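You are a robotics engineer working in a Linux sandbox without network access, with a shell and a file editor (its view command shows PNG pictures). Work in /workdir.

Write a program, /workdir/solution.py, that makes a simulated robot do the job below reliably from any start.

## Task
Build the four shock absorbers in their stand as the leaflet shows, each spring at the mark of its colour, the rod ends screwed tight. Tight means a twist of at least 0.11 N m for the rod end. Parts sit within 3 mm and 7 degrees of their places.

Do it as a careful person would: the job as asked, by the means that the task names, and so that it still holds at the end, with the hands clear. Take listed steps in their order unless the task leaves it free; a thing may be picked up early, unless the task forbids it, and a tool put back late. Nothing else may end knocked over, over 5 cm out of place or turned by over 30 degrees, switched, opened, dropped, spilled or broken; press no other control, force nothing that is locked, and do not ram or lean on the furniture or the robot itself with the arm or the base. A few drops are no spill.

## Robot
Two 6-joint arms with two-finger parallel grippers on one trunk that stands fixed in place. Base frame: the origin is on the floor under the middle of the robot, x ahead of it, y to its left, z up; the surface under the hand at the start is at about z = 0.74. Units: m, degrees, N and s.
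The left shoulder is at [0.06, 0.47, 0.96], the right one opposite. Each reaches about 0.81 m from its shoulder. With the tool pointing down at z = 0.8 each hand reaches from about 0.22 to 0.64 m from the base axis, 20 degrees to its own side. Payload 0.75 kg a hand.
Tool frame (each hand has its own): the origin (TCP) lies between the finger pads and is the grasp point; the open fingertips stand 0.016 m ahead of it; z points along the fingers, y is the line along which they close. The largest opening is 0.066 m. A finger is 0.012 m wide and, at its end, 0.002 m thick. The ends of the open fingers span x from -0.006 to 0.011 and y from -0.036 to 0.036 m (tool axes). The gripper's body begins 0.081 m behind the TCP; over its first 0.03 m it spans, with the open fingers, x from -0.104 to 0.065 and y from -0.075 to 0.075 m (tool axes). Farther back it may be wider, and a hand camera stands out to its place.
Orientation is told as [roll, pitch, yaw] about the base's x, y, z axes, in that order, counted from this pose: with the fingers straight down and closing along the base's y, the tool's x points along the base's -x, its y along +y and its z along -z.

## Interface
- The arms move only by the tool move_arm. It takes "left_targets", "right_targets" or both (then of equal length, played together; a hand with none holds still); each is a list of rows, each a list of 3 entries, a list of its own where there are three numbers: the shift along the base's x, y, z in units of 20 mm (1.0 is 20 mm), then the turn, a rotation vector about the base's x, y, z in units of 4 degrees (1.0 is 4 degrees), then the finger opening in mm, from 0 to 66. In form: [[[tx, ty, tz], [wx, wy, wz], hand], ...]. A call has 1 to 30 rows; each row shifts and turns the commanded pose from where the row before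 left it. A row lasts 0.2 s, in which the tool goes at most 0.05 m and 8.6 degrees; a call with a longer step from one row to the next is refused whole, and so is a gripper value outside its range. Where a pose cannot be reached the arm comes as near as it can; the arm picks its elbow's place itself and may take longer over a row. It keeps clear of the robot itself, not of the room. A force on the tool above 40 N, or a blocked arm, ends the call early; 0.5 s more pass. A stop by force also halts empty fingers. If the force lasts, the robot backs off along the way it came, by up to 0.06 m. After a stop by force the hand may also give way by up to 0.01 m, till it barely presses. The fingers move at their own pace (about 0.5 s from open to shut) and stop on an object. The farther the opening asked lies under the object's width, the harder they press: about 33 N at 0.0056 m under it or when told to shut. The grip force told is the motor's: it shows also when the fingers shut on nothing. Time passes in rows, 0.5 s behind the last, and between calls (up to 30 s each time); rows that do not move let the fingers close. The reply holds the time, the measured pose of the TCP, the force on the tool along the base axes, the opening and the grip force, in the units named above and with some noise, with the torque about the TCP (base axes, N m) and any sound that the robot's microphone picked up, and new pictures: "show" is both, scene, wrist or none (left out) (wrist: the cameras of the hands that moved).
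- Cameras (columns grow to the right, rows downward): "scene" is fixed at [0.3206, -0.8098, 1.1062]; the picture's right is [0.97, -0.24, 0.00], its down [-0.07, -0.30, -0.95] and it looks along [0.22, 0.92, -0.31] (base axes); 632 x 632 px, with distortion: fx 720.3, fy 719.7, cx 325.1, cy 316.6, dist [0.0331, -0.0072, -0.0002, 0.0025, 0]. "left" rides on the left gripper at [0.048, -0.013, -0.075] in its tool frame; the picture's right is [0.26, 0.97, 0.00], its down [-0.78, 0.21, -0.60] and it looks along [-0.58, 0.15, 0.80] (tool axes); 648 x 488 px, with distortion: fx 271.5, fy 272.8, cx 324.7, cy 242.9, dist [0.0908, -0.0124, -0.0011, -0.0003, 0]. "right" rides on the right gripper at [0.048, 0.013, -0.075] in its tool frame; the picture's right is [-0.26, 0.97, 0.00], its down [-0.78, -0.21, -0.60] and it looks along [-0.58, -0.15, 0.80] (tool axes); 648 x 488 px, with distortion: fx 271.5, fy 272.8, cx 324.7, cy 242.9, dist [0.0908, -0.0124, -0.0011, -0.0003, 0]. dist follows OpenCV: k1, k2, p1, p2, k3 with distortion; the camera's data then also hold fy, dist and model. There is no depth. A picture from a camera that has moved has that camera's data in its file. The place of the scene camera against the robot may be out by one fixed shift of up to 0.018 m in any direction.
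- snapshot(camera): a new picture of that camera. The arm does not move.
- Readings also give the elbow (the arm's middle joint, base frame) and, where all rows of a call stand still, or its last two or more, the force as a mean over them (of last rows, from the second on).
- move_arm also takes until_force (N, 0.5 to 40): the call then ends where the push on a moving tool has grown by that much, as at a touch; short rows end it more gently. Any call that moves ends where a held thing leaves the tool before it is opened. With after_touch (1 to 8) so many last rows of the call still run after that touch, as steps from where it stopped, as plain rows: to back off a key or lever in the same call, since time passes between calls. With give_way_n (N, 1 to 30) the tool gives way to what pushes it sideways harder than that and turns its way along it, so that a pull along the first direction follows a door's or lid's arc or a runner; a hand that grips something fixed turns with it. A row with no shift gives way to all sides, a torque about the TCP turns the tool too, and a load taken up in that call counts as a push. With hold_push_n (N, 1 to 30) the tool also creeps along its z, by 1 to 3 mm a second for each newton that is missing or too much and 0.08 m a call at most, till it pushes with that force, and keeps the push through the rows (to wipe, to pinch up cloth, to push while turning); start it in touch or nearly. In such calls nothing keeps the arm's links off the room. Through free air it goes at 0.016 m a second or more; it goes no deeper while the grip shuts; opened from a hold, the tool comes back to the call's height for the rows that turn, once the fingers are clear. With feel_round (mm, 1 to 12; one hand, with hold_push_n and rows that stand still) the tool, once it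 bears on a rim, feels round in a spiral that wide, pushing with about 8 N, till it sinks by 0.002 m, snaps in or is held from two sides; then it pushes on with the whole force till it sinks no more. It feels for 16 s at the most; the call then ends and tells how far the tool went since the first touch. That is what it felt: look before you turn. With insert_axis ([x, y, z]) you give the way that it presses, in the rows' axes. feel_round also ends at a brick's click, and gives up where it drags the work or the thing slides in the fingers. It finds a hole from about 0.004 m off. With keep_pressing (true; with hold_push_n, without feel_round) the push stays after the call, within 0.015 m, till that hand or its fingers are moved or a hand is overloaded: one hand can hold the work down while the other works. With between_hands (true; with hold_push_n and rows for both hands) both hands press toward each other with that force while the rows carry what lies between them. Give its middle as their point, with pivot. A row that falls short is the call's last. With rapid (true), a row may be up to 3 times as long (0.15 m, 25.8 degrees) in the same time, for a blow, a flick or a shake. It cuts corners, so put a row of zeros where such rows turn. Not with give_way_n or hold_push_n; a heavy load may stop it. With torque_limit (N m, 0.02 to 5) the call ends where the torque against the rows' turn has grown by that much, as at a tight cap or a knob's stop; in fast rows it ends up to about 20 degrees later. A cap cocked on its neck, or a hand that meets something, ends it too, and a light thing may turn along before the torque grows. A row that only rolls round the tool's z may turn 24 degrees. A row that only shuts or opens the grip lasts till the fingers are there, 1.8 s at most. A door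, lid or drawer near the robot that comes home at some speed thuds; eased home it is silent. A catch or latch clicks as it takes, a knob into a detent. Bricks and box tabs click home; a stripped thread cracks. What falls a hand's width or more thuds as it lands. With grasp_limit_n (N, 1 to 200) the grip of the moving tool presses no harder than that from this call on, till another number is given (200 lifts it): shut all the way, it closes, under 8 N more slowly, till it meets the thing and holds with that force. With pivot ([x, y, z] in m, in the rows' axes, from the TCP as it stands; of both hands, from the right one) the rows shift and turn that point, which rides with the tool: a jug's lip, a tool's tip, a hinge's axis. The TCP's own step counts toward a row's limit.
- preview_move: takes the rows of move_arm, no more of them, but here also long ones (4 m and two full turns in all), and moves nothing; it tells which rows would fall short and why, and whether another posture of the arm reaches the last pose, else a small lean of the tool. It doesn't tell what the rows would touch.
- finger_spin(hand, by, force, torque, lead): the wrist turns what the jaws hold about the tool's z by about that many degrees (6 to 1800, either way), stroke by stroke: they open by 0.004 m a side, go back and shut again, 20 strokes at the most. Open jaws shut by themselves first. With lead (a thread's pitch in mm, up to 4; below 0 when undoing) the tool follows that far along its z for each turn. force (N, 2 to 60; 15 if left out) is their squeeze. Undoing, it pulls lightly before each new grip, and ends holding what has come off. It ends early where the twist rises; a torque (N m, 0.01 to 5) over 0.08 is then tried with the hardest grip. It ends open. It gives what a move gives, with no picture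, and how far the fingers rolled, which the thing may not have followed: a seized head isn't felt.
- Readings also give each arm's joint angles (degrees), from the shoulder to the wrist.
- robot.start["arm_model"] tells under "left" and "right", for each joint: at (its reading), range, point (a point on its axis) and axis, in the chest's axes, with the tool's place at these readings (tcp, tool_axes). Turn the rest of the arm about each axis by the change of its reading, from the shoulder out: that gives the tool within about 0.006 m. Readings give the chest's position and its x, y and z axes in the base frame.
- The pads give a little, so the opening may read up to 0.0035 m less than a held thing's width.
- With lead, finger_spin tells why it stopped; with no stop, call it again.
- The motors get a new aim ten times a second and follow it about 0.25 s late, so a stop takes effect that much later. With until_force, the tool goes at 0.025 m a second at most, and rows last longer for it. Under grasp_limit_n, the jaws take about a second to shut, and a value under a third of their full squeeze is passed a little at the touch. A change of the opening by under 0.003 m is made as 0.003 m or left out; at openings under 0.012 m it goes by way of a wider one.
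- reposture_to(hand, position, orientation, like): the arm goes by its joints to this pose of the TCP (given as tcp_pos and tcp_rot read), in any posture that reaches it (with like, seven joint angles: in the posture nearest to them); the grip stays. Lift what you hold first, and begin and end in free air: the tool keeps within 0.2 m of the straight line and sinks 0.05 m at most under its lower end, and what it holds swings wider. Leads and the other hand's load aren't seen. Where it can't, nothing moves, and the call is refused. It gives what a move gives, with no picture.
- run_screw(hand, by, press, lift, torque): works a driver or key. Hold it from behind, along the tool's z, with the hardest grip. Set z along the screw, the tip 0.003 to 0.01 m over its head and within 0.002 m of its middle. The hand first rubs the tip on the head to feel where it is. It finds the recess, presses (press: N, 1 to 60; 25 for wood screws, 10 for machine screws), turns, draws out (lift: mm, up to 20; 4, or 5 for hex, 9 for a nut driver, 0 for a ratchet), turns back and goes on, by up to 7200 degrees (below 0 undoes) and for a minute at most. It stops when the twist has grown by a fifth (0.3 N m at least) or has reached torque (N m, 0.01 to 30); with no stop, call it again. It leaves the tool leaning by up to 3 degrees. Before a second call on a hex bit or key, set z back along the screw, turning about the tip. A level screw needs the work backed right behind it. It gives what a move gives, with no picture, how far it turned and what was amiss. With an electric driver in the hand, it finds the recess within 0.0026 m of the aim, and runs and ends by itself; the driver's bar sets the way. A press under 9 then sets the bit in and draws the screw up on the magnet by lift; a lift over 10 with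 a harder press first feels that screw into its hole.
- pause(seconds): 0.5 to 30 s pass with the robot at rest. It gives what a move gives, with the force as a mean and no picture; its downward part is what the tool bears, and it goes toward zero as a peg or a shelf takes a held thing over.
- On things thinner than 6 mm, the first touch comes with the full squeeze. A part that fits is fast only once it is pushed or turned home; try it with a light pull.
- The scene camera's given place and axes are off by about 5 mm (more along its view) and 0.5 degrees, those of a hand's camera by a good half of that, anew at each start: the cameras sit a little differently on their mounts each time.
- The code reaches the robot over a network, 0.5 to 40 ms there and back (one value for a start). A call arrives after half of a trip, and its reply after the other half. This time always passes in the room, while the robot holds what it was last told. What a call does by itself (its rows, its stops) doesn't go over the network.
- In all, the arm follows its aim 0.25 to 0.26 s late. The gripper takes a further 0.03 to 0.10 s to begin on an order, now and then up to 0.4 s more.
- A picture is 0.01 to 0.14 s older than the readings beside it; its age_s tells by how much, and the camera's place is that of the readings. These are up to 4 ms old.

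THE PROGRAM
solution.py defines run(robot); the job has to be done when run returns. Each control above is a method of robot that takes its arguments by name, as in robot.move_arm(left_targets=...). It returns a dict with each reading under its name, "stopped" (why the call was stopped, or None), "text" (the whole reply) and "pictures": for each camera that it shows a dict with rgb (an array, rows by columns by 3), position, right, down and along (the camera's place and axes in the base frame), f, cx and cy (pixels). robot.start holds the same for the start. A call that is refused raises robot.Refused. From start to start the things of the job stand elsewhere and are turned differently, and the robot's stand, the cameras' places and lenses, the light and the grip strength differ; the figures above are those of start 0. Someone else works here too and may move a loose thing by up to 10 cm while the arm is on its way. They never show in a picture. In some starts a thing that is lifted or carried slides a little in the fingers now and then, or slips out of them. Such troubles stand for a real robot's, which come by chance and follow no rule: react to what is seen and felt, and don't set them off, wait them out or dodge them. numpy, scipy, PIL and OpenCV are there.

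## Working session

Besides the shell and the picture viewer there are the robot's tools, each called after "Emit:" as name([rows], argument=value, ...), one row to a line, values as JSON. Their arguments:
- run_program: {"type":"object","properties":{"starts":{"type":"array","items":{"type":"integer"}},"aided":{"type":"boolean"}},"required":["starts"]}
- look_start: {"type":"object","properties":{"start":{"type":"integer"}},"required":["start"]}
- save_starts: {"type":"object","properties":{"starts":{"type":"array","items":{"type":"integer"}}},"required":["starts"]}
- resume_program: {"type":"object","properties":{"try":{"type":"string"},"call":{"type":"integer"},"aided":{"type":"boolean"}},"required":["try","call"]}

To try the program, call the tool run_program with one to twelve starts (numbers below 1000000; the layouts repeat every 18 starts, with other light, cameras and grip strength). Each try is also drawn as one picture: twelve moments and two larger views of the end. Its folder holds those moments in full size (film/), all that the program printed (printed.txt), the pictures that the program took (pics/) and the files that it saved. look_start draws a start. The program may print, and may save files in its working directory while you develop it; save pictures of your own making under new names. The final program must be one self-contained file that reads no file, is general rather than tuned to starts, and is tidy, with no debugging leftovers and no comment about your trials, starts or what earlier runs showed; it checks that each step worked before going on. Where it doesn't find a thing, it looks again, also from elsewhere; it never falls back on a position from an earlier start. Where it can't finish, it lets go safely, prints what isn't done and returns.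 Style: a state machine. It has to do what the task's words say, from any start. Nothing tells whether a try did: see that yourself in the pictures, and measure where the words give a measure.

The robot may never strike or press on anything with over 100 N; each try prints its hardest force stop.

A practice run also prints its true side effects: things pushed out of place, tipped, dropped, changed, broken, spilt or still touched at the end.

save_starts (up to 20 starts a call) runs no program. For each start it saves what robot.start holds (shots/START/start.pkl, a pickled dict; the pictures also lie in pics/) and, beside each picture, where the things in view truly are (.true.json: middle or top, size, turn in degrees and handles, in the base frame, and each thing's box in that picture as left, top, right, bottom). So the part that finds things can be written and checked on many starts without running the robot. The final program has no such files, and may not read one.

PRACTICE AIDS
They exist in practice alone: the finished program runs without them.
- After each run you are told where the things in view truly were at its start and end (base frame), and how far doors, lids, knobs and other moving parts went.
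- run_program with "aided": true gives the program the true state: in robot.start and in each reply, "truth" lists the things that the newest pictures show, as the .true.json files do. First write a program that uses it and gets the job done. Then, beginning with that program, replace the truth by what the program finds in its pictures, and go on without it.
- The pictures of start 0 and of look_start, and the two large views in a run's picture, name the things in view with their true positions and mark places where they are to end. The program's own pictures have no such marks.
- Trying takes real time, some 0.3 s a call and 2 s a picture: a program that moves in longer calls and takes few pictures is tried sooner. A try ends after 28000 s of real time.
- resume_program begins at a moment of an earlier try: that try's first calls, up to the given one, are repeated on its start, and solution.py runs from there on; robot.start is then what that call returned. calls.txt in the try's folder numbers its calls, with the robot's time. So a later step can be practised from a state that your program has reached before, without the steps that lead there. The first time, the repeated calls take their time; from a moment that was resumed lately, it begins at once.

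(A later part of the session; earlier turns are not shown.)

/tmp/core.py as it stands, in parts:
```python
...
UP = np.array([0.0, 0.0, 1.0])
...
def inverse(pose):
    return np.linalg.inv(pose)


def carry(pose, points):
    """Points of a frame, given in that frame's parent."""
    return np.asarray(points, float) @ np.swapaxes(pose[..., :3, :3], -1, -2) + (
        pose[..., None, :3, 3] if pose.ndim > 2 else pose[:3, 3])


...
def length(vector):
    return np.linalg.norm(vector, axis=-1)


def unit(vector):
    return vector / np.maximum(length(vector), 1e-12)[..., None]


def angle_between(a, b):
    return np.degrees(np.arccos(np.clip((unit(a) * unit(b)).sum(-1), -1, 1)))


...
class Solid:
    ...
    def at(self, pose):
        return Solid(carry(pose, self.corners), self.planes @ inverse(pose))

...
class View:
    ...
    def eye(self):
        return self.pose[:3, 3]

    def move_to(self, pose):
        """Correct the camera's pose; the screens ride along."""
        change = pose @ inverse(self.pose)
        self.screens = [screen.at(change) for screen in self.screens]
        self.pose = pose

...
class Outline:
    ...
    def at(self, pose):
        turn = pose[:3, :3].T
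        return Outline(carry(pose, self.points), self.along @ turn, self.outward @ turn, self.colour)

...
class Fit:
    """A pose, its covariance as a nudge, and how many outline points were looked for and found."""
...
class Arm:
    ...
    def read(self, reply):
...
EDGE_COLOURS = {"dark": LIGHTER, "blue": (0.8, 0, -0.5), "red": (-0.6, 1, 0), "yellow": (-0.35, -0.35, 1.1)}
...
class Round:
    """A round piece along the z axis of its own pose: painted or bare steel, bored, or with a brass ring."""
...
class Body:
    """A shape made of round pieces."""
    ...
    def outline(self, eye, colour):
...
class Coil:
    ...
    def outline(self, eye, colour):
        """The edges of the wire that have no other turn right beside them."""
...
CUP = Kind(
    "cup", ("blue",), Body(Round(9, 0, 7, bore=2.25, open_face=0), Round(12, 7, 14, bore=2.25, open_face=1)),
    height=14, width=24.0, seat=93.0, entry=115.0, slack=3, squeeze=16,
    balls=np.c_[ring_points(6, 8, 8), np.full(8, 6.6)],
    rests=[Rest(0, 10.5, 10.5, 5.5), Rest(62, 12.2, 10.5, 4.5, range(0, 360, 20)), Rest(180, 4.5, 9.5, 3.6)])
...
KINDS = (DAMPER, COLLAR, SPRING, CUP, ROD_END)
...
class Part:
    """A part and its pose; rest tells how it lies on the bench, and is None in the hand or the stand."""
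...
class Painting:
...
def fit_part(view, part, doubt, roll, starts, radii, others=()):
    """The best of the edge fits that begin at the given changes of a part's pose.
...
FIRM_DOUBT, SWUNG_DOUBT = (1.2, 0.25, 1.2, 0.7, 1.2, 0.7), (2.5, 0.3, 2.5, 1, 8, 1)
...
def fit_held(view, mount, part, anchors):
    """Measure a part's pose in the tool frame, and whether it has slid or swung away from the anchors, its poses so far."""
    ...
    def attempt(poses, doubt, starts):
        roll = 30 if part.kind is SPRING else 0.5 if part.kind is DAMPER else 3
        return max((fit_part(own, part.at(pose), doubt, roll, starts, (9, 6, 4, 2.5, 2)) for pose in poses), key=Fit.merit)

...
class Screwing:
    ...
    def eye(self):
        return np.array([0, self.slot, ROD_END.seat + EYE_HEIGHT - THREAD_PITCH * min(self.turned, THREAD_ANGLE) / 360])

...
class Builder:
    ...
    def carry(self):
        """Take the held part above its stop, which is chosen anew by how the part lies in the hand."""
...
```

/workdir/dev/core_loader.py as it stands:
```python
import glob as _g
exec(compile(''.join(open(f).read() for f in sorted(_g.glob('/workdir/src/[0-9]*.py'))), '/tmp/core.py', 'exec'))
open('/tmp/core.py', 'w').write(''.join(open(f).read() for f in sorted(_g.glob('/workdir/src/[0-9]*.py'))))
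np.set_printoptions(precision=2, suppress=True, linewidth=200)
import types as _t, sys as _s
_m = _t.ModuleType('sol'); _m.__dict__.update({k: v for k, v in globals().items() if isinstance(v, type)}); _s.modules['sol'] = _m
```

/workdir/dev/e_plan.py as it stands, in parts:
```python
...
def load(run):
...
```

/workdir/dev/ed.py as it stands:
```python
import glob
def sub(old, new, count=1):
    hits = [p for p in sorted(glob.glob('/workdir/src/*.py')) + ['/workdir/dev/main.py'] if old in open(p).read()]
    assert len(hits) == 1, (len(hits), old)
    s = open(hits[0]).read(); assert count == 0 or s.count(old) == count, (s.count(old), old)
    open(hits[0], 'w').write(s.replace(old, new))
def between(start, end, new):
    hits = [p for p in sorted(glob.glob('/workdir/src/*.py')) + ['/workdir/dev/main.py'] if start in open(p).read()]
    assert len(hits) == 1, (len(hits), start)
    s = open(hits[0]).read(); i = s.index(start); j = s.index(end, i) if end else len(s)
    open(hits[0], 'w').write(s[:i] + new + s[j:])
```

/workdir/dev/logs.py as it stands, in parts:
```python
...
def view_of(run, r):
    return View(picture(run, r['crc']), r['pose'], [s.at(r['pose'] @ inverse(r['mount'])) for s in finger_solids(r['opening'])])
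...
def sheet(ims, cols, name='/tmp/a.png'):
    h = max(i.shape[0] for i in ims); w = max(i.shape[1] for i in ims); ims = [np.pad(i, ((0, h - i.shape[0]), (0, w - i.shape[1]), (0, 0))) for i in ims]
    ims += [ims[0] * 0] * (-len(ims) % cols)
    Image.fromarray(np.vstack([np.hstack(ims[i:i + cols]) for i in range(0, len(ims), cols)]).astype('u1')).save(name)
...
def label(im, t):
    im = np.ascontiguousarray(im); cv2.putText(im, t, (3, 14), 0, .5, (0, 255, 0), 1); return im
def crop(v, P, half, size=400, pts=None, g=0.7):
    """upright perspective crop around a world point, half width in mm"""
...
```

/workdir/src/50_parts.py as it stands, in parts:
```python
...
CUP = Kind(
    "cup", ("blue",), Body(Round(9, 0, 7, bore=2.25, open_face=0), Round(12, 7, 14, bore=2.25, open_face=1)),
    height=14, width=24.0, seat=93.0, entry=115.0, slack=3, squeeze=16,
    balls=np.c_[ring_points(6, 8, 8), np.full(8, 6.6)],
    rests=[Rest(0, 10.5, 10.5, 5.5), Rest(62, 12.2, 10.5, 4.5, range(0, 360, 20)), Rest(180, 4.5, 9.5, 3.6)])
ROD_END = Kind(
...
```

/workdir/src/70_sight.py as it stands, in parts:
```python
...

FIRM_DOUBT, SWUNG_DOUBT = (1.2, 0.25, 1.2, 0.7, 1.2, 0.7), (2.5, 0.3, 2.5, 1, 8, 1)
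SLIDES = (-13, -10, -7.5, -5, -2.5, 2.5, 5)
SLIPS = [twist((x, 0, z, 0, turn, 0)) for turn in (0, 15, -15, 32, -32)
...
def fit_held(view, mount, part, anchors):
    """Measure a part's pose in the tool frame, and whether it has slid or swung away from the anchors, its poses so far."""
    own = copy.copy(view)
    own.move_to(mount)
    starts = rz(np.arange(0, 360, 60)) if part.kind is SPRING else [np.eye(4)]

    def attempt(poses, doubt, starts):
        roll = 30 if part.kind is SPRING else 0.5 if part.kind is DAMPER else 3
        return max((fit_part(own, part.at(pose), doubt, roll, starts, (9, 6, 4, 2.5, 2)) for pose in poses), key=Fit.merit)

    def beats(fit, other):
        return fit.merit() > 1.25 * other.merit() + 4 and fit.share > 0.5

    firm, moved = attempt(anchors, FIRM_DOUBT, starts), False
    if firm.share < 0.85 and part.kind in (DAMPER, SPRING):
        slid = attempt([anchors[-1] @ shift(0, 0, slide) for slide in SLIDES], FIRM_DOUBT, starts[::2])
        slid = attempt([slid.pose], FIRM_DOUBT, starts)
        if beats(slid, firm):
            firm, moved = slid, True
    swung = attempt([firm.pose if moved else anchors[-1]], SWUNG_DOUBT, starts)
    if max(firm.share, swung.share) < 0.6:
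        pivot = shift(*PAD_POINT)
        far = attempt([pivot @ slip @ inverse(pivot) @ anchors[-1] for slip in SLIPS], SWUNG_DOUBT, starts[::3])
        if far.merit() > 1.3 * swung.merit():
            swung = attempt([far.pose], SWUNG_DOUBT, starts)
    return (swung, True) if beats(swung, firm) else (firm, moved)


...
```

```bash
cd /workdir; export OMP_NUM_THREADS=1 OPENBLAS_NUM_THREADS=1; cat dev/heldset.py; cat /tmp/c3.py; cat dev/common.py
```

```text
exec(open('/workdir/dev/logs.py').read())
out=[]
for run in sorted(glob.glob('runs/%s_start*'%sys.argv[1])):
    R=records(run); S=[r for r in R if r['kind']=='stand'][0]['S']; lastv=None
    for r in R:
        if r['kind']=='view': lastv=r
        if r['kind']=='held':
            k=[k for k in KINDS if k.name==r['part'][0]][0]; T=lastv['tool']@r['fit']; c=carry(T,(0,0,k.height/2))
            L=[t for t in lastv['truth'] or [] if t['name'].endswith(k.name)]
            t=min(L,key=lambda t:length(np.array(t['centre'])*1000-S-c)) if L else None
            if t and length(np.array(t['centre'])*1000-S-c)>20: t=None
            out.append(dict(run=run,n=r['n'],kind=k.name,paint=r['part'][1],tag=lastv['tag'],view={k:v for k,v in lastv.items() if k!='truth'},prior=r['part'][2],fit=r['fit'],T=T,t=t,S=S))
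pickle.dump(out,open('/tmp/held.pkl','wb')); print(len(out))
exec(open('/workdir/dev/logs.py').read())
import time
H=pickle.load(open('/tmp/held.pkl','rb')); K={k.name:k for k in KINDS}
def job(kind):
    rows=[]; anchors=None
    for o in H:
        if o['kind']!=kind: continue
        if o['tag']=='PICK': anchors=[o['prior']]
        v=view_of(o['run'],o['view']); t0=time.time(); part=Part(K[kind],o['paint'],anchors[-1])
        fit,slid=fit_held(v,o['view']['mount'],part,anchors)
        if slid: anchors=[anchors[0],fit.pose]
        if not o['t']: continue
        e=[]
        for P in (o['fit'],fit.pose):
            T=o['view']['tool']@P; d=np.array(o['t']['centre'])*1000-o['S']-carry(T,(0,0,K[kind].height/2)); e+=[d@T[:3,2],length(d-(d@T[:3,2])*T[:3,2])]
        rows.append((int(o['run'][14:]),o['n'],*e,fit.share,slid,time.time()-t0))
    rows=np.array(rows); s='%s %d\n'%(kind,len(rows))+str(np.percentile(rows[:,2:],[0,2,10,50,90,98,100],axis=0).round(2))
    return s+'\n'+str(rows[(abs(rows[:,4])>3)|(rows[:,7]>0)|(rows[:,5]>3.2)].round(2)[:30])
import multiprocessing as mp
_m.job=job; job.__module__='sol'
for s in mp.Pool(2).imap(job,['spring','damper','collar','cup','rod end']): print(s)
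_view = Arm.view
def _logged_view(arm):
    v = _view(arm); pic = arm.reply['pictures'][arm.name]
    arm.robot.note('view', tag=TAG[0], hand=arm.name, pose=v.pose, tool=arm.tool, joints=arm.joints, mount=arm.mount, opening=arm.opening, crc=zlib.crc32(np.ascontiguousarray(pic['rgb']).tobytes()), truth=arm.reply.get('truth'))
    return v
Arm.view = _logged_view
TAG = ['']
NAMES = {'shock damper': DAMPER, 'preload collar': COLLAR, 'coil spring': SPRING, 'spring cup': CUP, 'rod end': ROD_END}
def stand_of(truth):
    d = min([t['centre'] for t in truth if 'damper' in t['name']], key=lambda c: c[1]); return np.array([d[0] * 1000 - 2.6, d[1] * 1000 - 135, 749])
def true_part(S, t):
    k = NAMES[t['name']]; c = np.array(t['centre']) * 1000 - S
    T = shift(*c) @ rz(t['yaw'] + 90) @ (ry(t['tilt']) if t['tilt'] > 30 else np.eye(4)) @ shift(0, 0, -k.height / 2)
    if t['tilt'] < 30: T[2, 3] = t['foot_top_z'][0] * 1000 - S[2]
    return Part(k, k.paints[0], T)
def plain(p): return (p.kind.name, p.paint, p.pose, p.kind.rests.index(p.rest) if p.rest in p.kind.rests else None)
```

```bash
cd /workdir; export OMP_NUM_THREADS=1 OPENBLAS_NUM_THREADS=1; cp /tmp/held.pkl /tmp/held038.pkl; python dev/heldset.py 039; cp /tmp/held.pkl /tmp/held039.pkl; cat > /tmp/k5.py <<'E'
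exec(open('/workdir/dev/logs.py').read())
H=pickle.load(open('/tmp/held.pkl','rb')); K={k.name:k for k in KINDS}
ims=[]
for o in H:
    if o['run'].endswith('186') and o['n'] in (515,516,590,591,640,641,642,665):
        v=view_of(o['run'],o['view']); v.move_to(o['view']['mount']); k=K[o['kind']]
        pts=[]
        for P,c in ((o['prior'],(0,255,0)),(o['fit'],(255,0,0))):
            ol=k.shape.outline(carry(inverse(P),v.eye),EDGE_COLOURS[o['paint']]).at(P); pts.append((ol.points,c))
        c=carry(o['prior'],k.shape.middle)
        ims.append(label(crop(v,c,22,440,pts),'%s %d %s'%(o['kind'],o['n'],o['tag'])))
sheet(ims,4)
E
python /tmp/k5.py
```

```text
547
```

View /tmp/a.png

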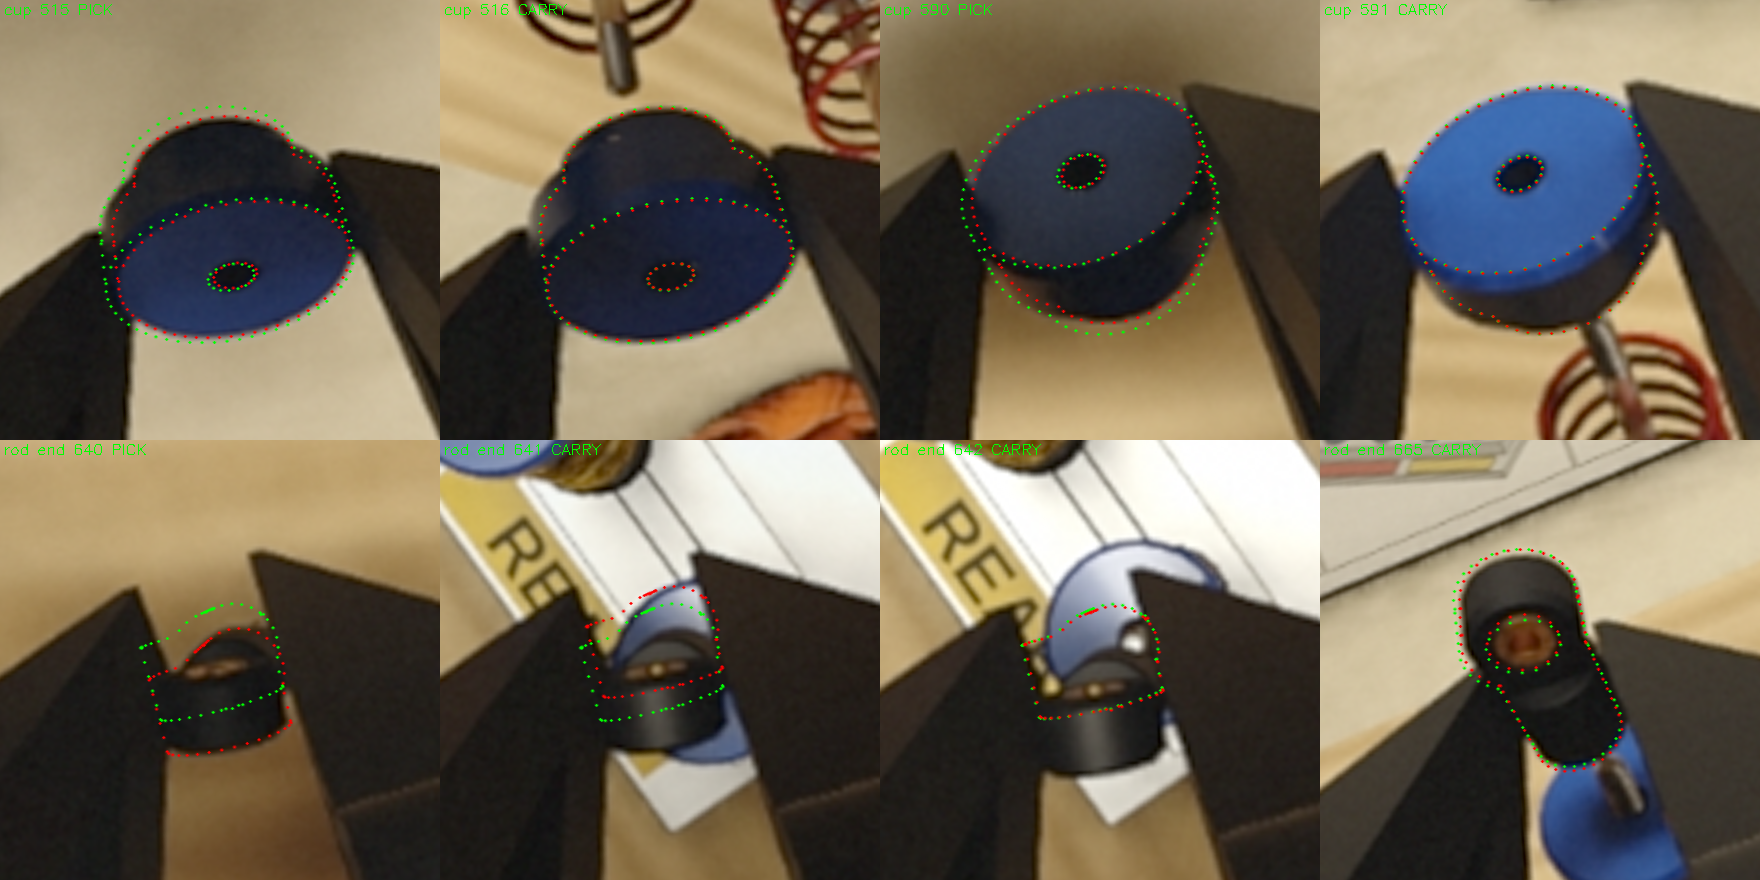

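```bash
cd /workdir; export OMP_NUM_THREADS=1 OPENBLAS_NUM_THREADS=1; cat > /tmp/k6.py <<'E'
exec(open('/workdir/dev/logs.py').read())
H=pickle.load(open('/tmp/held038.pkl','rb'))+pickle.load(open('/tmp/held039.pkl','rb')); K={k.name:k for k in KINDS}
# true cup pose overlays at calibrated views
ims=[]
sel=[o for o in H if o['kind']=='cup' and o['tag']=='CARRY' and o['t']]
for o in sel[::9][:12]:
    v=view_of(o['run'],o['view']); v.move_to(o['view']['mount']); k=CUP
    P=o['fit']; ol=k.shape.outline(carry(inverse(P),v.eye),EDGE_COLOURS[o['paint']]).at(P)
    c=carry(P,k.shape.middle)
    ims.append(label(crop(v,c,16,440,[(ol.points[::2],(255,0,0))],0.55),'%s %d'%(o['run'][5:],o['n'])))
sheet(ims,4)
E
python /tmp/k6.py
```

```text
(no output)
```

View /tmp/a.png

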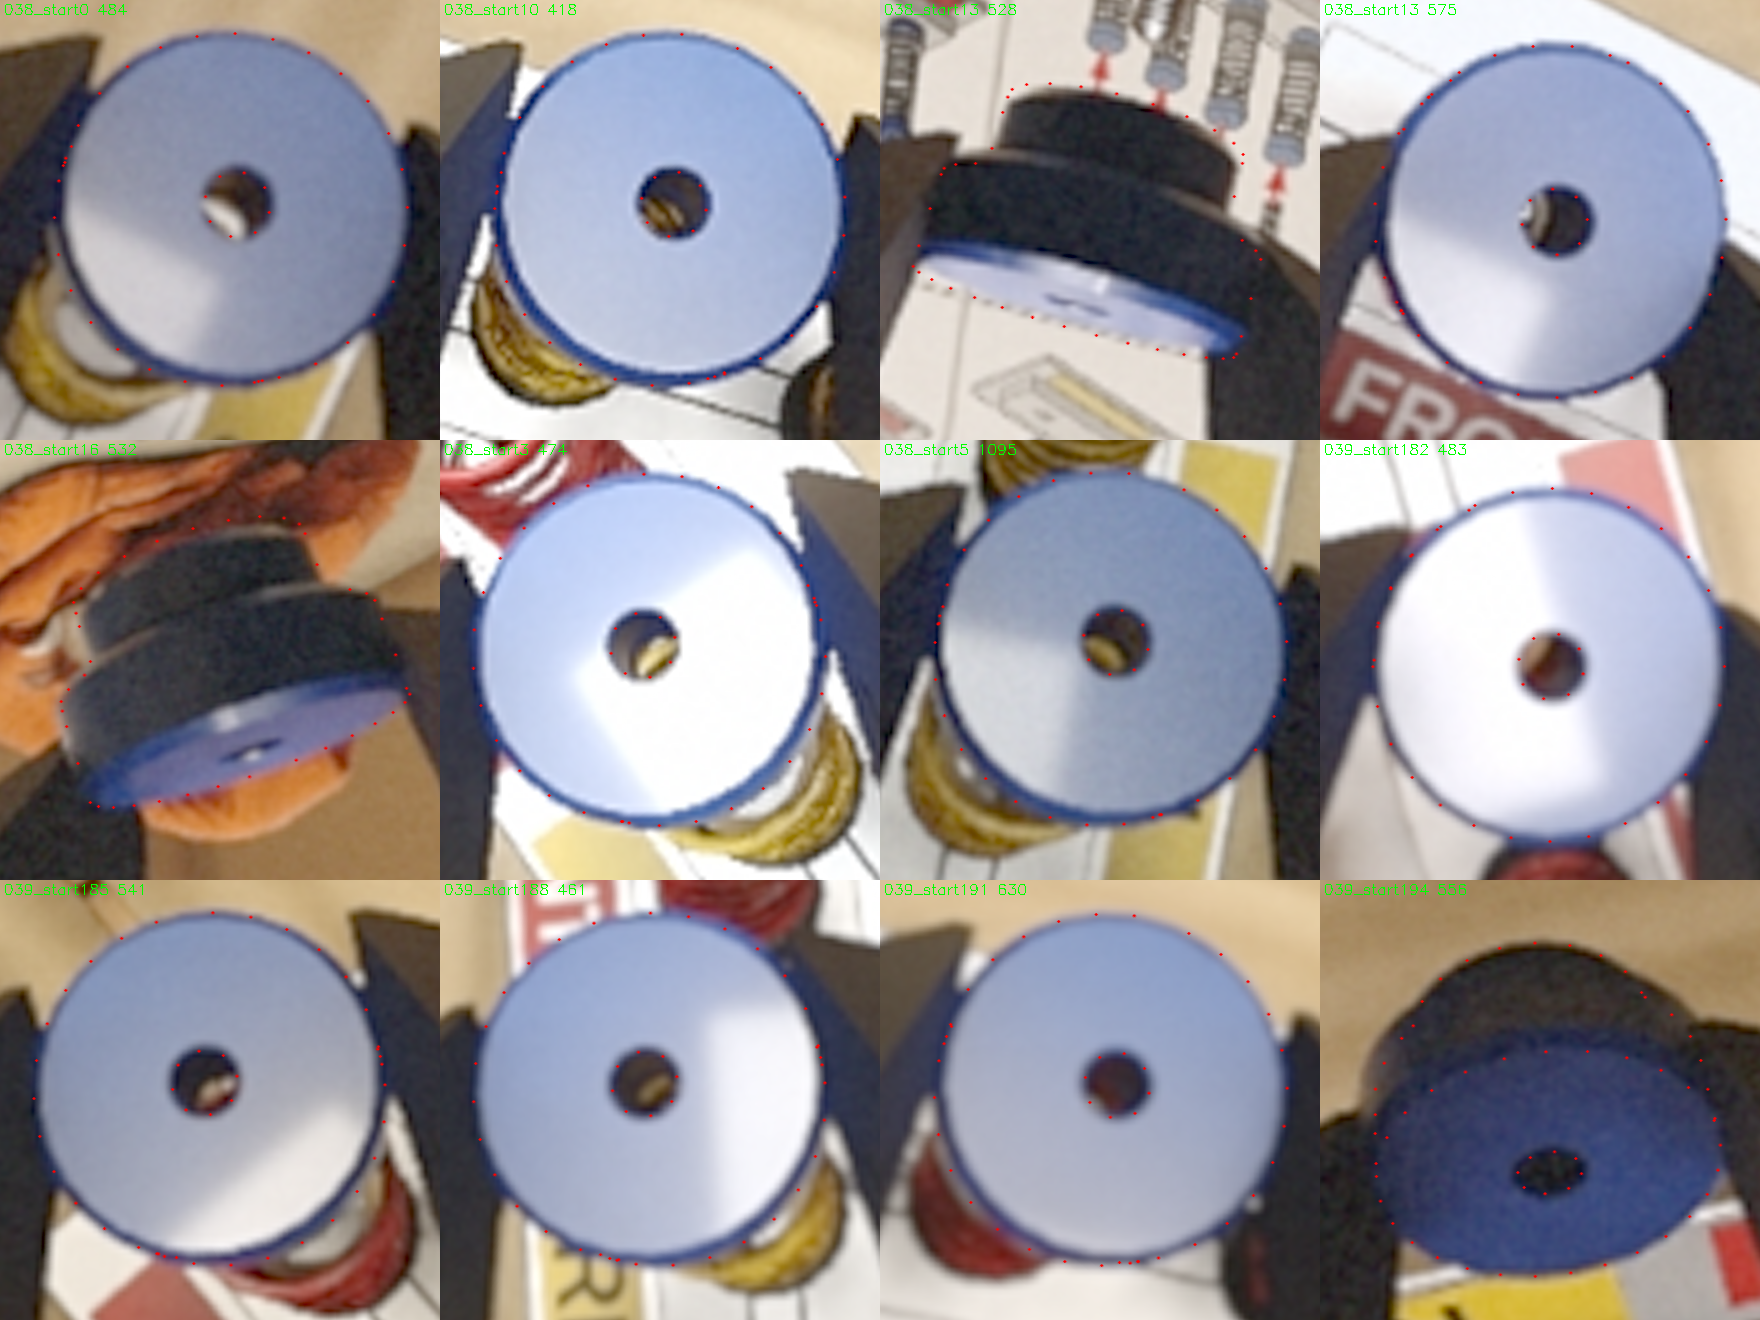

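```bash
cd /workdir; export OMP_NUM_THREADS=1 OPENBLAS_NUM_THREADS=1; cat > /tmp/k7.py <<'E'
exec(open('/workdir/dev/logs.py').read())
import time
H=pickle.load(open('/tmp/held038.pkl','rb'))+pickle.load(open('/tmp/held039.pkl','rb')); K={k.name:k for k in KINDS}
b=2.25
VAR={'old':Body(Round(9, 0, 7, bore=b, open_face=0), Round(12, 7, 14, bore=b, open_face=1)),
 'top':Body(Round(9, 0, 7, bore=b, open_face=0), Round(12, 7, 13.2, bore=b),Round(11.3, 13.2, 14, bore=b, open_face=1)),
 'both':Body(Round(8.4, 0, 0.7, bore=b, open_face=0),Round(9, 0.7, 7, bore=b), Round(12, 7, 13.2, bore=b),Round(11.3, 13.2, 14, bore=b, open_face=1)),
 'mid':Body(Round(8.8, 0.2, 7, bore=b, open_face=0), Round(12, 7, 13.4, bore=b),Round(11.6, 13.4, 13.8, bore=b, open_face=1)),
}
def job(name):
    CUP.shape=VAR[name]; kind='cup'
    rows=[]; anchors=None
    for o in H:
        if o['kind']!=kind: continue
        if o['tag']=='PICK': anchors=[o['prior']]
        v=view_of(o['run'],o['view']); t0=time.time(); part=Part(K[kind],o['paint'],anchors[-1])
        fit,slid=fit_held(v,o['view']['mount'],part,anchors)
        if slid: anchors=[anchors[0],fit.pose]
        if not o['t'] or o['tag']=='PICK': continue
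        T=o['view']['tool']@fit.pose; c=carry(T,(0,0,K[kind].height/2)); d=np.array(o['t']['centre'])*1000-o['S']-c
        if length(c[:2]*[1,0])>15: continue
        rows.append((int(o['run'].split('start')[1]),o['n'],d@unit(c-v.eye),length(d[:2]),d[2],angle_between(c-v.eye,-UP),fit.share,slid))
    rows=np.array(rows); s='%s %d\n'%(name,len(rows))+str(np.percentile(rows[:,2:],[0,5,25,50,75,95,100],axis=0).round(2))
    return s+'\n'+str(rows[(abs(rows[:,2])>2.5)|(rows[:,7]>0)|(rows[:,3]>2.2)].round(2)[:30])
import multiprocessing as mp
_m.job=job; job.__module__='sol'
for s in mp.Pool(2).imap(job,list(VAR)): print(s)
E
time python /tmp/k7.py
```

```text
old 115
[[-6.44  0.09 -1.94  7.23  0.62  0.  ]
 [-1.59  0.2  -0.37  9.77  0.71  0.  ]
 [-0.89  0.54  0.29 11.87  0.87  0.  ]
 [-0.52  0.83  0.7  13.06  0.95  0.  ]
 [ 0.12  1.22  1.07 15.71  0.98  0.  ]
 [ 1.88  4.54  1.7  80.1   1.    0.  ]
 [ 4.56  7.68  6.29 81.59  1.    1.  ]]
[[ 13.   546.     2.     2.21   0.86  80.88   0.73   0.  ]
 [  4.   830.    -1.26   0.46   1.3   10.87   0.88   1.  ]
 [186.   516.    -6.44   5.2    3.86  53.85   0.69   0.  ]
 [186.   530.    -0.4    0.91   1.5   53.95   0.83   1.  ]
 [186.   591.    -6.27   4.53   4.36  44.73   0.84   0.  ]
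 [186.   599.    -6.3    4.55   4.4   44.76   0.84   0.  ]
 [196.   499.    -0.97   7.68  -0.66  13.49   1.     0.  ]
 [196.   507.    -0.9    5.56  -0.36  14.04   0.95   0.  ]
 [196.   517.    -1.57   5.4    0.36  14.27   0.94   0.  ]
 [196.   525.    -1.8    4.4    0.84  13.64   0.98   0.  ]
 [196.   580.     4.56   6.53   6.29  80.8    0.69   1.  ]
 [196.   582.     2.14   2.81   4.36  81.59   0.69   0.  ]]
top 115
[[-3.21  0.04 -2.41  7.27  0.62  0.  ]
 [-0.87  0.2  -1.04  9.83  0.68  0.  ]
 [-0.19  0.53 -0.3  11.93  0.88  0.  ]
 [ 0.16  0.84  0.11 13.13  0.95  0.  ]
 [ 0.7   1.28  0.42 15.79  0.99  0.  ]
 [ 1.95  4.47  1.08 80.1   1.    0.  ]
 [ 8.16  9.6   5.67 81.64  1.    1.  ]]
[[ 13.   546.     2.02   2.22   0.82  80.9    0.76   0.  ]
 [186.   530.     4.55   4.72  -1.34  53.9    0.64   1.  ]
 [186.   591.    -3.21   2.41   2.15  44.75   0.89   0.  ]
 [186.   599.    -3.04   2.32   2.07  44.77   0.87   0.  ]
 [196.   499.    -0.4    7.63  -1.24  13.55   0.98   0.  ]
 [196.   507.    -0.32   5.52  -0.96  14.11   0.98   0.  ]
 [196.   517.    -1.09   5.4   -0.15  14.35   1.     0.  ]
 [196.   525.    -1.2    4.36   0.22  13.7    1.     0.  ]
 [196.   580.     8.16   9.6    5.67  80.82   0.62   0.  ]
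 [196.   582.     6.04   6.69   3.72  81.64   0.65   0.  ]]
both 115
[[-1.22  0.04 -2.41  7.27  0.62  0.  ]
 [-0.87  0.18 -1.04  9.83  0.73  0.  ]
 [-0.28  0.51 -0.3  11.93  0.91  0.  ]
 [ 0.08  0.82  0.11 13.13  0.96  0.  ]
 [ 0.63  1.16  0.42 15.79  0.99  0.  ]
 [ 1.66  2.9   0.92 80.03  1.    0.  ]
 [ 5.53  7.63  6.63 81.55  1.    1.  ]]
[[186.   530.     5.53   5.62  -1.78  53.8    0.62   1.  ]
 [186.   612.    -1.2    1.26   1.28  44.53   0.95   1.  ]
 [196.   499.    -0.4    7.63  -1.24  13.55   0.98   0.  ]
 [196.   507.    -0.32   5.52  -0.96  14.11   0.98   0.  ]
 [196.   517.    -1.09   5.4   -0.15  14.35   1.     0.  ]
 [196.   525.    -1.2    4.36   0.22  13.7    1.     0.  ]
 [196.   580.     3.03   5.34   6.63  80.75   0.91   0.  ]
 [196.   582.     1.57   2.28   4.52  81.55   0.89   0.  ]]
mid 115
[[-1.32  0.01 -2.23  7.27  0.63  0.  ]
 [-1.02  0.17 -0.85  9.82  0.73  0.  ]
 [-0.38  0.52 -0.12 11.92  0.88  0.  ]
 [-0.02  0.84  0.26 13.12  0.97  0.  ]
 [ 0.57  1.18  0.61 15.77  1.    0.  ]
 [ 2.17  4.46  1.04 79.99  1.    0.  ]
 [ 7.78  9.33  5.76 81.6   1.    1.  ]]
[[ 13.   544.     2.27   2.5    0.83  80.89   0.8    0.  ]
 [ 13.   546.     2.24   2.45   0.85  80.86   0.78   0.  ]
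 [186.   530.     4.37   4.67  -1.12  53.81   0.63   1.  ]
 [196.   499.    -0.52   7.65  -1.12  13.54   0.98   0.  ]
 [196.   507.    -0.47   5.55  -0.8   14.1    1.     0.  ]
 [196.   517.    -1.15   5.38  -0.08  14.33   0.98   0.  ]
 [196.   525.    -1.32   4.37   0.34  13.7    1.     0.  ]
 [196.   580.     7.78   9.33   5.76  80.8    0.73   0.  ]
 [196.   582.     6.03   6.68   3.78  81.6    0.77   0.  ]]
real	1m2.078s
user	1m56.803s
sys	0m1.597s
```

```bash
cd /workdir; export OMP_NUM_THREADS=1 OPENBLAS_NUM_THREADS=1; cat > /tmp/e1.py <<'E'
exec(open('/workdir/dev/ed.py').read())
sub('''    "cup", ("blue",), Body(Round(9, 0, 7, bore=2.25, open_face=0), Round(12, 7, 14, bore=2.25, open_face=1)),
    height=14, width=24.0, seat=93.0, entry=115.0, slack=3, squeeze=16,''','''    "cup", ("blue",),
    Body(Round(8.4, 0, 0.7, bore=2.25, open_face=0), Round(9, 0.7, 7, bore=2.25),
         Round(12, 7, 13.2, bore=2.25), Round(11.3, 13.2, 14, bore=2.25, open_face=1)),
    height=14, width=24.0, seat=93.0, entry=115.0, slack=4, squeeze=16,''')
sub('''FIRM_DOUBT, SWUNG_DOUBT = (1.2, 0.25, 1.2, 0.7, 1.2, 0.7), (2.5, 0.3, 2.5, 1, 8, 1)
''','''STILL_DOUBT, FIRM_DOUBT, SWUNG_DOUBT = np.full(6, 0.2), (1.2, 0.25, 1.2, 0.7, 1.2, 0.7), (2.5, 0.3, 2.5, 1, 8, 1)
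''')
sub('''    firm, moved = attempt(anchors, FIRM_DOUBT, starts), False
''','''    still = fit_part(own, part, STILL_DOUBT, 0.2, [np.eye(4)], (2.5, 2))
    firm, moved = max(attempt(anchors, FIRM_DOUBT, starts), still, key=Fit.merit), False
''')
E
python /tmp/e1.py; cat > /tmp/c4.py <<'E'
exec(open('/workdir/dev/logs.py').read())
import time
H=pickle.load(open('/tmp/held038.pkl','rb'))+pickle.load(open('/tmp/held039.pkl','rb')); K={k.name:k for k in KINDS}
def job(kind):
    rows=[]; anchors=None; diffs=[]
    for o in H:
        if o['kind']!=kind: continue
        if o['tag']=='PICK': anchors=[o['prior']]; part=Part(K[kind],o['paint'],anchors[-1])
        v=view_of(o['run'],o['view']); t0=time.time()
        fit,slid=fit_held(v,o['view']['mount'],part,anchors)
        if slid: anchors=[anchors[0],fit.pose]
        if fit.share>0.35: part=part.at(fit.pose)
        h=(0,0,K[kind].height/2); dd=carry(fit.pose,h)-carry(o['fit'],h); s=int(o['run'].split('start')[1])
        if length(dd)>1.5 and (s>100 or kind=='rod end'): diffs.append((s,o['n'],*dd,fit.share,slid))
        if not o['t'] or o['tag']=='PICK' or s==196: continue
        e=[]
        for P in (o['fit'],fit.pose):
            T=o['view']['tool']@P; d=np.array(o['t']['centre'])*1000-o['S']-carry(T,h); e+=[d@T[:3,2],length(d-(d@T[:3,2])*T[:3,2])]
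        rows.append((s,o['n'],*e,fit.share,slid,time.time()-t0))
    rows=np.array(rows); s='%s %d\n'%(kind,len(rows))+str(np.percentile(rows[:,2:],[0,2,10,50,90,98,100],axis=0).round(2))
    return s+'\n'+str(rows[(abs(rows[:,4])>3)|(rows[:,7]>0)|(rows[:,5]>3.2)].round(2)[:14])+'\ndiffs\n'+str(np.array(diffs).round(1)[:30])
import multiprocessing as mp
_m.job=job; job.__module__='sol'
for s in mp.Pool(2).imap(job,sys.argv[1:] or ['spring','damper','collar','cup','rod end']): print(s)
E
time python /tmp/c4.py
```

```text
spring 134
[[-11.54   0.18  -5.42   0.18   0.79   0.     0.41]
 [-10.76   0.33  -2.31   0.32   0.84   0.     0.47]
 [ -9.22   0.51  -1.6    0.5    0.89   0.     0.58]
 [ -1.07   1.11  -0.46   1.09   0.96   0.     0.71]
 [  0.56   1.74   0.66   1.74   1.     0.     1.06]
 [  1.28   2.11   1.26   2.01   1.     0.34   2.02]
 [  1.69   2.17   1.69   2.17   1.     1.     2.87]]
[[  4.   410.    -9.37   1.04  -0.74   1.11   0.97   1.     0.95]
 [  5.   784.    -7.73   1.97   0.52   1.57   0.93   1.     0.75]
 [188.   394.    -0.57   0.93  -0.57   0.93   0.99   1.     1.68]
 [189.   301.    -5.42   1.41  -5.42   1.41   0.92   0.     0.6 ]]
diffs
[[191.  511.   -1.6  -0.    1.2   0.9   0. ]
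 [192.  286.    1.    0.4  -2.    0.9   0. ]]
damper 288
[[-1.27  0.13 -1.27  0.08  0.59  0.    0.47]
 [ 0.01  0.26  0.    0.26  0.62  0.    0.52]
 [ 0.3   0.53  0.32  0.54  0.66  0.    0.62]
 [ 1.05  1.26  1.03  1.25  0.73  0.    0.96]
 [ 1.76  2.16  1.75  2.09  0.77  0.    1.05]
 [ 2.1   2.75  2.34  2.55  0.79  0.    1.15]
 [ 2.7   8.57  3.25  2.94  0.81  1.    3.45]]
[[ 11.   311.     0.29   2.63   0.29   2.63   0.64   1.     1.01]
 [ 11.   398.     1.22   1.64   1.23   1.63   0.67   1.     0.73]
 [ 14.    72.     0.63   2.43   0.64   2.54   0.76   1.     3.45]
 [ 16.   133.     0.65   7.87   3.25   1.92   0.75   1.     0.98]
 [188.   149.     1.     0.88   1.     0.88   0.71   1.     0.54]]
diffs
[[184.   40.   -0.8   0.5   1.5   0.7   0. ]
 [184.   94.   -0.9   0.1   1.4   0.6   0. ]
 [184.   95.   -0.8   0.1   1.5   0.7   0. ]
 [186.  111.    0.2  -0.3  -1.9   0.8   0. ]
 [189.  107.   -0.6   0.1   1.5   0.7   0. ]]
collar 91
[[-2.08  0.06 -2.08  0.06  0.76  0.    0.06]
 [-1.89  0.11 -1.8   0.11  0.89  0.    0.08]
 [-1.6   0.24 -1.58  0.22  0.96  0.    0.09]
 [-1.03  0.68 -1.02  0.68  0.99  0.    0.11]
 [-0.49  1.14 -0.42  1.14  1.    0.    0.13]
 [-0.04  1.43 -0.05  1.44  1.    0.    0.14]
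 [ 0.52  2.37  0.52  2.37  1.    0.    0.14]]
[]
diffs
[]
cup 113
[[-1.93  0.09 -3.32  0.04  0.53  0.    0.11]
 [-1.17  0.13 -2.93  0.14  0.71  0.    0.11]
 [-0.22  0.31 -0.72  0.28  0.79  0.    0.14]
 [ 0.68  0.84  0.17  0.83  0.97  0.    0.17]
 [ 1.3   1.9   0.86  1.49  1.    0.    0.19]
 [ 4.27  4.22  1.29  1.98  1.    0.    0.22]
 [ 4.59  5.2   1.62  4.93  1.    1.    1.94]]
[[186.   530.     0.71   1.6   -3.24   4.93   0.62   1.     0.15]
 [186.   536.    -0.43   0.92  -3.09   1.27   0.92   1.     0.22]
 [186.   537.    -1.38   1.11  -3.32   1.22   0.98   0.     0.26]]
diffs
[[186.  515.    1.6   0.5  -3.2   0.9   0. ]
 [186.  516.    2.1   0.7  -4.2   0.8   0. ]
 [186.  530.    2.8   0.7  -5.2   0.6   1. ]
 [186.  536.    1.2   0.3  -2.4   0.9   1. ]
 [186.  537.    0.9   0.2  -1.7   1.    0. ]
 [186.  590.    1.7   0.4  -3.1   1.    0. ]
 [186.  591.    2.1   0.6  -3.9   1.    0. ]
 [186.  599.    2.1   0.6  -3.9   1.    0. ]
 [194.  554.    1.2   0.3  -2.3   0.7   0. ]
 [194.  555.    2.1   0.4  -4.4   0.9   0. ]
 [194.  556.    2.7   0.6  -5.8   1.    0. ]
 [196.  579.   -1.6  -0.2   3.9   0.8   1. ]
 [196.  580.   -0.5  -0.1   1.4   0.9   0. ]]multiprocessing.pool.RemoteTraceback: 
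"""
Traceback (most recent call last):
  File "/tmp/c4.py", line 20, in job
    rows=np.array(rows); s='%s %d\n'%(kind,len(rows))+str(np.percentile(rows[:,2:],[0,2,10,50,90,98,100],axis=0).round(2))
                                                                        ~~~~^^^^^^
IndexError: too many indices for array: array is 1-dimensional, but 2 were indexed
"""

The above exception was the direct cause of the following exception:

Traceback (most recent call last):
  File "/tmp/c4.py", line 24, in <module>
    for s in mp.Pool(2).imap(job,sys.argv[1:] or ['spring','damper','collar','cup','rod end']): print(s)
             ~~~~~~~~~~~~~~~^^^^^^^^^^^^^^^^^^^^^^^^^^^^^^^^^^^^^^^^^^^^^^^^^^^^^^^^^^^^^^^^^^
IndexError: too many indices for array: array is 1-dimensional, but 2 were indexed

real	6m5.384s
user	10m40.474s
sys	0m3.149s
```

```bash
cd /workdir; grep -n "SETBACK\|SHOWN\|SLID" runs/039_start191/trace.txt | head -30; awk '/cup slot/{exit} {print}' runs/039_start191/trace.txt | sed -n 14,135p | cut -c1-150
```

```text
68:  held w16.7 share 0.74/198 d[0.4 0.5 1.7] pitch -2.8 tilt 87.6 SLID true [0.5 0.3 2.1] t90 y-90.0
325:  held w11.2 share 0.98/57 d[-0.8 -0.4  1.3] pitch -4.0 tilt 99.3 SLID 
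335:  SHOWN 72.0 4 5
337:  SHOWN 72.0 4 5
338:  SETBACK the rod end does not stay in its seat
  found in 30 views (202 seeds): cu[ -46 -184]1.02 co[-116  231]1.02 co[-142  275]1.01 co[-135   52]1.01 co[-84 -34]1.00 cu[-109 -323]0.97 ro[ -96 -23
  found in 46 views (273 seeds): cu[ -46 -184]1.02 co[-116  231]1.02 co[-84 -34]1.01 co[-143  275]1.01 co[-135   52]0.98 cu[-109 -323]0.97 ro[ -96 -23
CHOOSE n62 t211

APPROACH n62 t211 left damper slot -72 cost 2.7 at [-39. 182.  16.] t90 pick 33a put 57u
  track [1.2 0.1 0.9] a0 rest0 true [-1.2  0.6 -0.1] t90 y-90.0
PICK n63 t235
  descend 21.1/21.4 [-0.9  0.5  0.5]
  held w16.7 share 0.66/193 d[-0.   0.3  0.4] pitch 0.9 tilt 91.6  true [-0.1 -0.  -0.1] t91 y-90.0
CARRY n71 t247
  sight [0.2 0.  0. ]
  held w16.7 share 0.78/194 d[-0.6  0.1  1.5] pitch 0.4 tilt 0.5  true [-0.5 -0.2  0.3] t1 y-91.0
FIT n72 t253
  press 4.5 2.0' 2.3' 2.7' 3.0' foot [0.9 0.6 9.4]
  released true [0.6 0.  0. ] t0 y-91.0
CHOOSE n85 t270

APPROACH n85 t270 left damper slot -24 cost 3.1 at [-39. 135.  16.] t90 pick 26a put 64u
  track [ 0.7 -0.5 -0.8] a0 rest0 true [-0.8  0.7  1.3] t90 y-90.0
PICK n86 t276
  descend 22.0/22.1 [-0.   0.7  0.2]
  held w16.7 share 0.69/199 d[-0.1  0.5  0.9] pitch -2.0 tilt 88.6  true [0.7 0.8 2.5] t90 y-89.0
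CARRY n95 t290
  sight [ 0.3  0.  -0.1]
  held w16.7 share 0.72/199 d[0.1 0.3 0.7] pitch -1.9 tilt 0.7  true [-1.5 -0.4  2.2] t2 y-89.0
FIT n96 t296
  press 5.4 0.1' 0.1' foot [ 1.5 -1.9 20. ]
  sight [-0.1 -0.1 -0. ]
  held w16.7 share 0.69/199 d[0.2 0.3 0.7] pitch -2.1 tilt 0.7  true [-1.6  0.1  2.1] t1 y-89.0
  press 5.0 0.3' 0.1' foot [ 1.9  0.2 19.8]
  sight [ 0.1  0.  -0. ]
  held w16.7 share 0.69/199 d[0.1 0.3 0.4] pitch -1.6 tilt 0.2  true [-2.2 -0.5  1.7] t1 y-89.0
  land 6 [ 0.1  0.7 -0.9] trim [0.  0.3 0.2 0.1 0.4 0. ]
  press 4.0 0.1' -0.1' foot [ 1.8 -0.7 20.1]
  sight [-0.1 -0.   0.1]
  held w16.7 share 0.62/200 d[ 0.2  0.3 -0.4] pitch -0.2 tilt 1.1  true [-0.6 -0.6  1.2] t1 y-82.0
  press 6.3 1.5' 0.6' -0.0' foot [ 1.4 -0.2 17.4]
  sight [ 0.  -0.  -0.1]
  held w16.7 share 0.74/198 d[0.  0.2 0.4] pitch -1.0 tilt 1.0  true [-1.8  0.   1.8] t0 y-96.0
  press 5.3 -0.1' 0.1' foot [ 1.1 -2.7 20.3]
  sight [0.  0.  0.1]
  held w16.7 share 0.68/198 d[0.  0.2 0.4] pitch -1.1 tilt 0.3  true [-1.7  0.1  2.2] t1 y-89.0
  press 5.6 0.2' 0.3' -0.1' foot [ 1.4 -1.6 20.2]
  sight [ 0. -0. -0.]
  held w16.7 share 0.70/198 d[0.1 0.2 0.6] pitch -1.6 tilt 1.6  true [-2.1 -0.2  1.8] t0 y-89.0
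  land 7 [-0.1  0.5 -0. ] trim [0.1 0.2 0.3 0.1 0.3 0.1]
  press 4.6 2.6' 1.2' 3.2' 2.7' 2.5' foot [3.3 0.7 8.4]
  released true [ 0.6  0.  -0. ] t0 y-89.0
CHOOSE n165 t391

APPROACH n165 t391 left damper slot 24 cost 3.2 at [-38. 231.  17.] t90 pick 26a put 64u
  track [ 0.5 -0.6 -1.1] a0 rest0 true [-0.8  0.8  1.5] t90 y-90.0
PICK n166 t397
  descend 21.5/21.4 [-0.   0.2 -0. ]
  held w16.7 share 0.74/198 d[0.4 0.5 1.7] pitch -2.8 tilt 87.6 SLID true [0.5 0.3 2.1] t90 y-90.0
CARRY n174 t409
  sight [0.1 0.  0.1]
  held w16.7 share 0.69/198 d[ 0.4 -0.2 -0.5] pitch -0.0 tilt 0.5  true [-1.6  0.2  2.5] t2 y-90.0
FIT n175 t416
  land 6 [-0.5  0.4  0.4] trim [0.  0.4 0.2 0.2 0.4 0.2]
  press 4.8 0.8' 0.2' -0.0' foot [ 1.7 -2.  19.6]
  sight [ 0.1 -0.  -0.1]
  held w16.7 share 0.68/199 d[ 0.4 -0.2 -0.4] pitch 0.0 tilt 0.7  true [-2.   0.1  2.1] t2 y-90.0
  press 5.3 -0.3' 0.3' foot [ 1.5 -0.1 19.7]
  sight [ 0.1  0.  -0. ]
  held w16.7 share 0.68/198 d[ 0.3 -0.1 -0.7] pitch 0.4 tilt 0.3  true [-2.2 -0.   1.9] t2 y-90.0
  land 6 [ 0.2 -0.  -0.1] trim [0.1 0.3 0.3 0.3 0.4 0.2]
  press 4.0 1.1' 0.1' foot [ 1.9 -0.5 19.8]
  sight [ 0.1  0.  -0. ]
  held w16.7 share 0.68/198 d[ 0.2 -0.2 -0.6] pitch 0.5 tilt 0.4  true [-2.2 -0.8  1.9] t1 y-83.0
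  press 5.1 0.7' -0.0' foot [ 2.  -0.6 19.8]
  sight [0.1 0.  0.1]
  held w16.7 share 0.75/198 d[ 0.3 -0.2 -0.4] pitch -0.0 tilt 1.2  true [-2.5 -0.1  2.2] t1 y-97.0
  land 6 [-0.5  0.3 -0.3] trim [0.1 0.3 0.2 0.  0.2 0.1]
  press 4.4 0.8' -0.1' foot [ 1.6 -3.3 19.7]
  sight [ 0. -0.  0.]
  held w16.7 share 0.71/198 d[ 0.3 -0.2 -0.6] pitch 0.2 tilt 0.1  true [-2.3 -0.1  2.7] t2 y-90.0
  press 4.3 0.2' 0.1' foot [ 0.4 -0.9 19.6]
  sight [-0.  0.  0.]
  held w16.7 share 0.71/198 d[ 0.3 -0.2 -0.7] pitch 0.4 tilt 0.2  true [-2.3 -0.4  1.8] t1 y-90.0
  press 4.1 0.4' 3.8' 2.1' 2.7' 2.5' foot [3.5 0.8 8.9]
  released true [0.6 0.  0. ] t0 y-90.0
CHOOSE n247 t516

APPROACH n247 t516 left damper slot 72 cost 3.2 at [-38. 278.  17.] t90 pick 26a put 64u
  track [ 0.8 -0.3 -1.2] a0 rest0 true [-1.   0.8  1.4] t90 y-90.0
PICK n248 t521
  descend 22.0/21.9 [-0.9  0.1 -0.1]
  held w16.7 share 0.63/199 d[0.7 0.5 1.1] pitch -1.8 tilt 88.3  true [0.5 0.6 2.3] t90 y-90.0
CARRY n256 t534
  sight [ 0.  -0.   0.1]
  held w16.7 share 0.66/199 d[ 1.1  0.3 -0. ] pitch -1.0 tilt 1.0  true [-1.  -0.9  1.3] t1 y-89.0
FIT n257 t540
  press 3.8 2.4' 2.9' 2.3' 2.5' 1.9' foot [1.8 0.6 8.7]
  released true [0.6 0.  0. ] t0 y-89.0
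INSPECT n270 t556
  sight [0.1 0.2 0.1]
CHOOSE n271 t561

APPROACH n271 t561 right collar slot -72 cost 2.4 at [-84. -34.   5.] t0 pick 33a put 33a
  track [-0.2  0.1  0.5] a1 rest0 true [ 0.6  0.  -1.1] t0 y54.0
PICK n273 t575
  land 7 [0.5 0.7 0.2] trim [0.  0.4 0.1 0.2 0.3 0. ]
  descend 11.0/11.9 1.0/0.8 [ 0.5  0.6 -0.2]
  held w23.6 share 0.96/83 d[ 0.2  0.2 -0.6] pitch 0.2 tilt 1.6  true [ 0.8  0.2 -0.7] t1 y54.0
CARRY n286 t594
  sight [-0.  -0.1 -0. ]
  held w23.6 share 1.00/82 d[ 0.2  0.2 -0.6] pitch -0.0 tilt 0.3  true [ 0.3  0.1 -1.5] t1 y158.0
FIT n288 t604
  press 5.1 5.3 5.1 5.2 4.9 4.7 3.0' 2.7' 2.5' 1.9' 0.1' 0.2' foot [ 0.8  0.6 33.4]
  released true [ 1.6  1.  -0.5] t0 y158.0
CHOOSE n308 t632

APPROACH n308 t632 left collar slot -24 cost 2.6 at [-143.  275.    5.] t1 pick 40a put 40a
  track [1.8 0.3 0.7] a2 rest0 true [-0.3 -0.3 -1.4] t0 y19.0
PICK n310 t642
  land 7 [ 0.6  0.3 -0.2] trim [0.1 0.5 0.2 0.1 0.5 0.2]
  descend 11.2/11.4 [-0.2  0.5  0.1]
  held w24.2 share 1.00/81 d[ 0.4 -0.1 -0.7] pitch 1.0 tilt 0.5  true [-0.4  0.2 -1.5] t0 y19.0
CARRY n322 t661
  sight [-0.   0.5 -0. ]
  held w24.2 share 0.97/79 d[ 0.3 -0.2 -0.7] pitch 0.1 tilt 1.1  true [ 0.5  0.5 -0.8] t1 y117.0
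```

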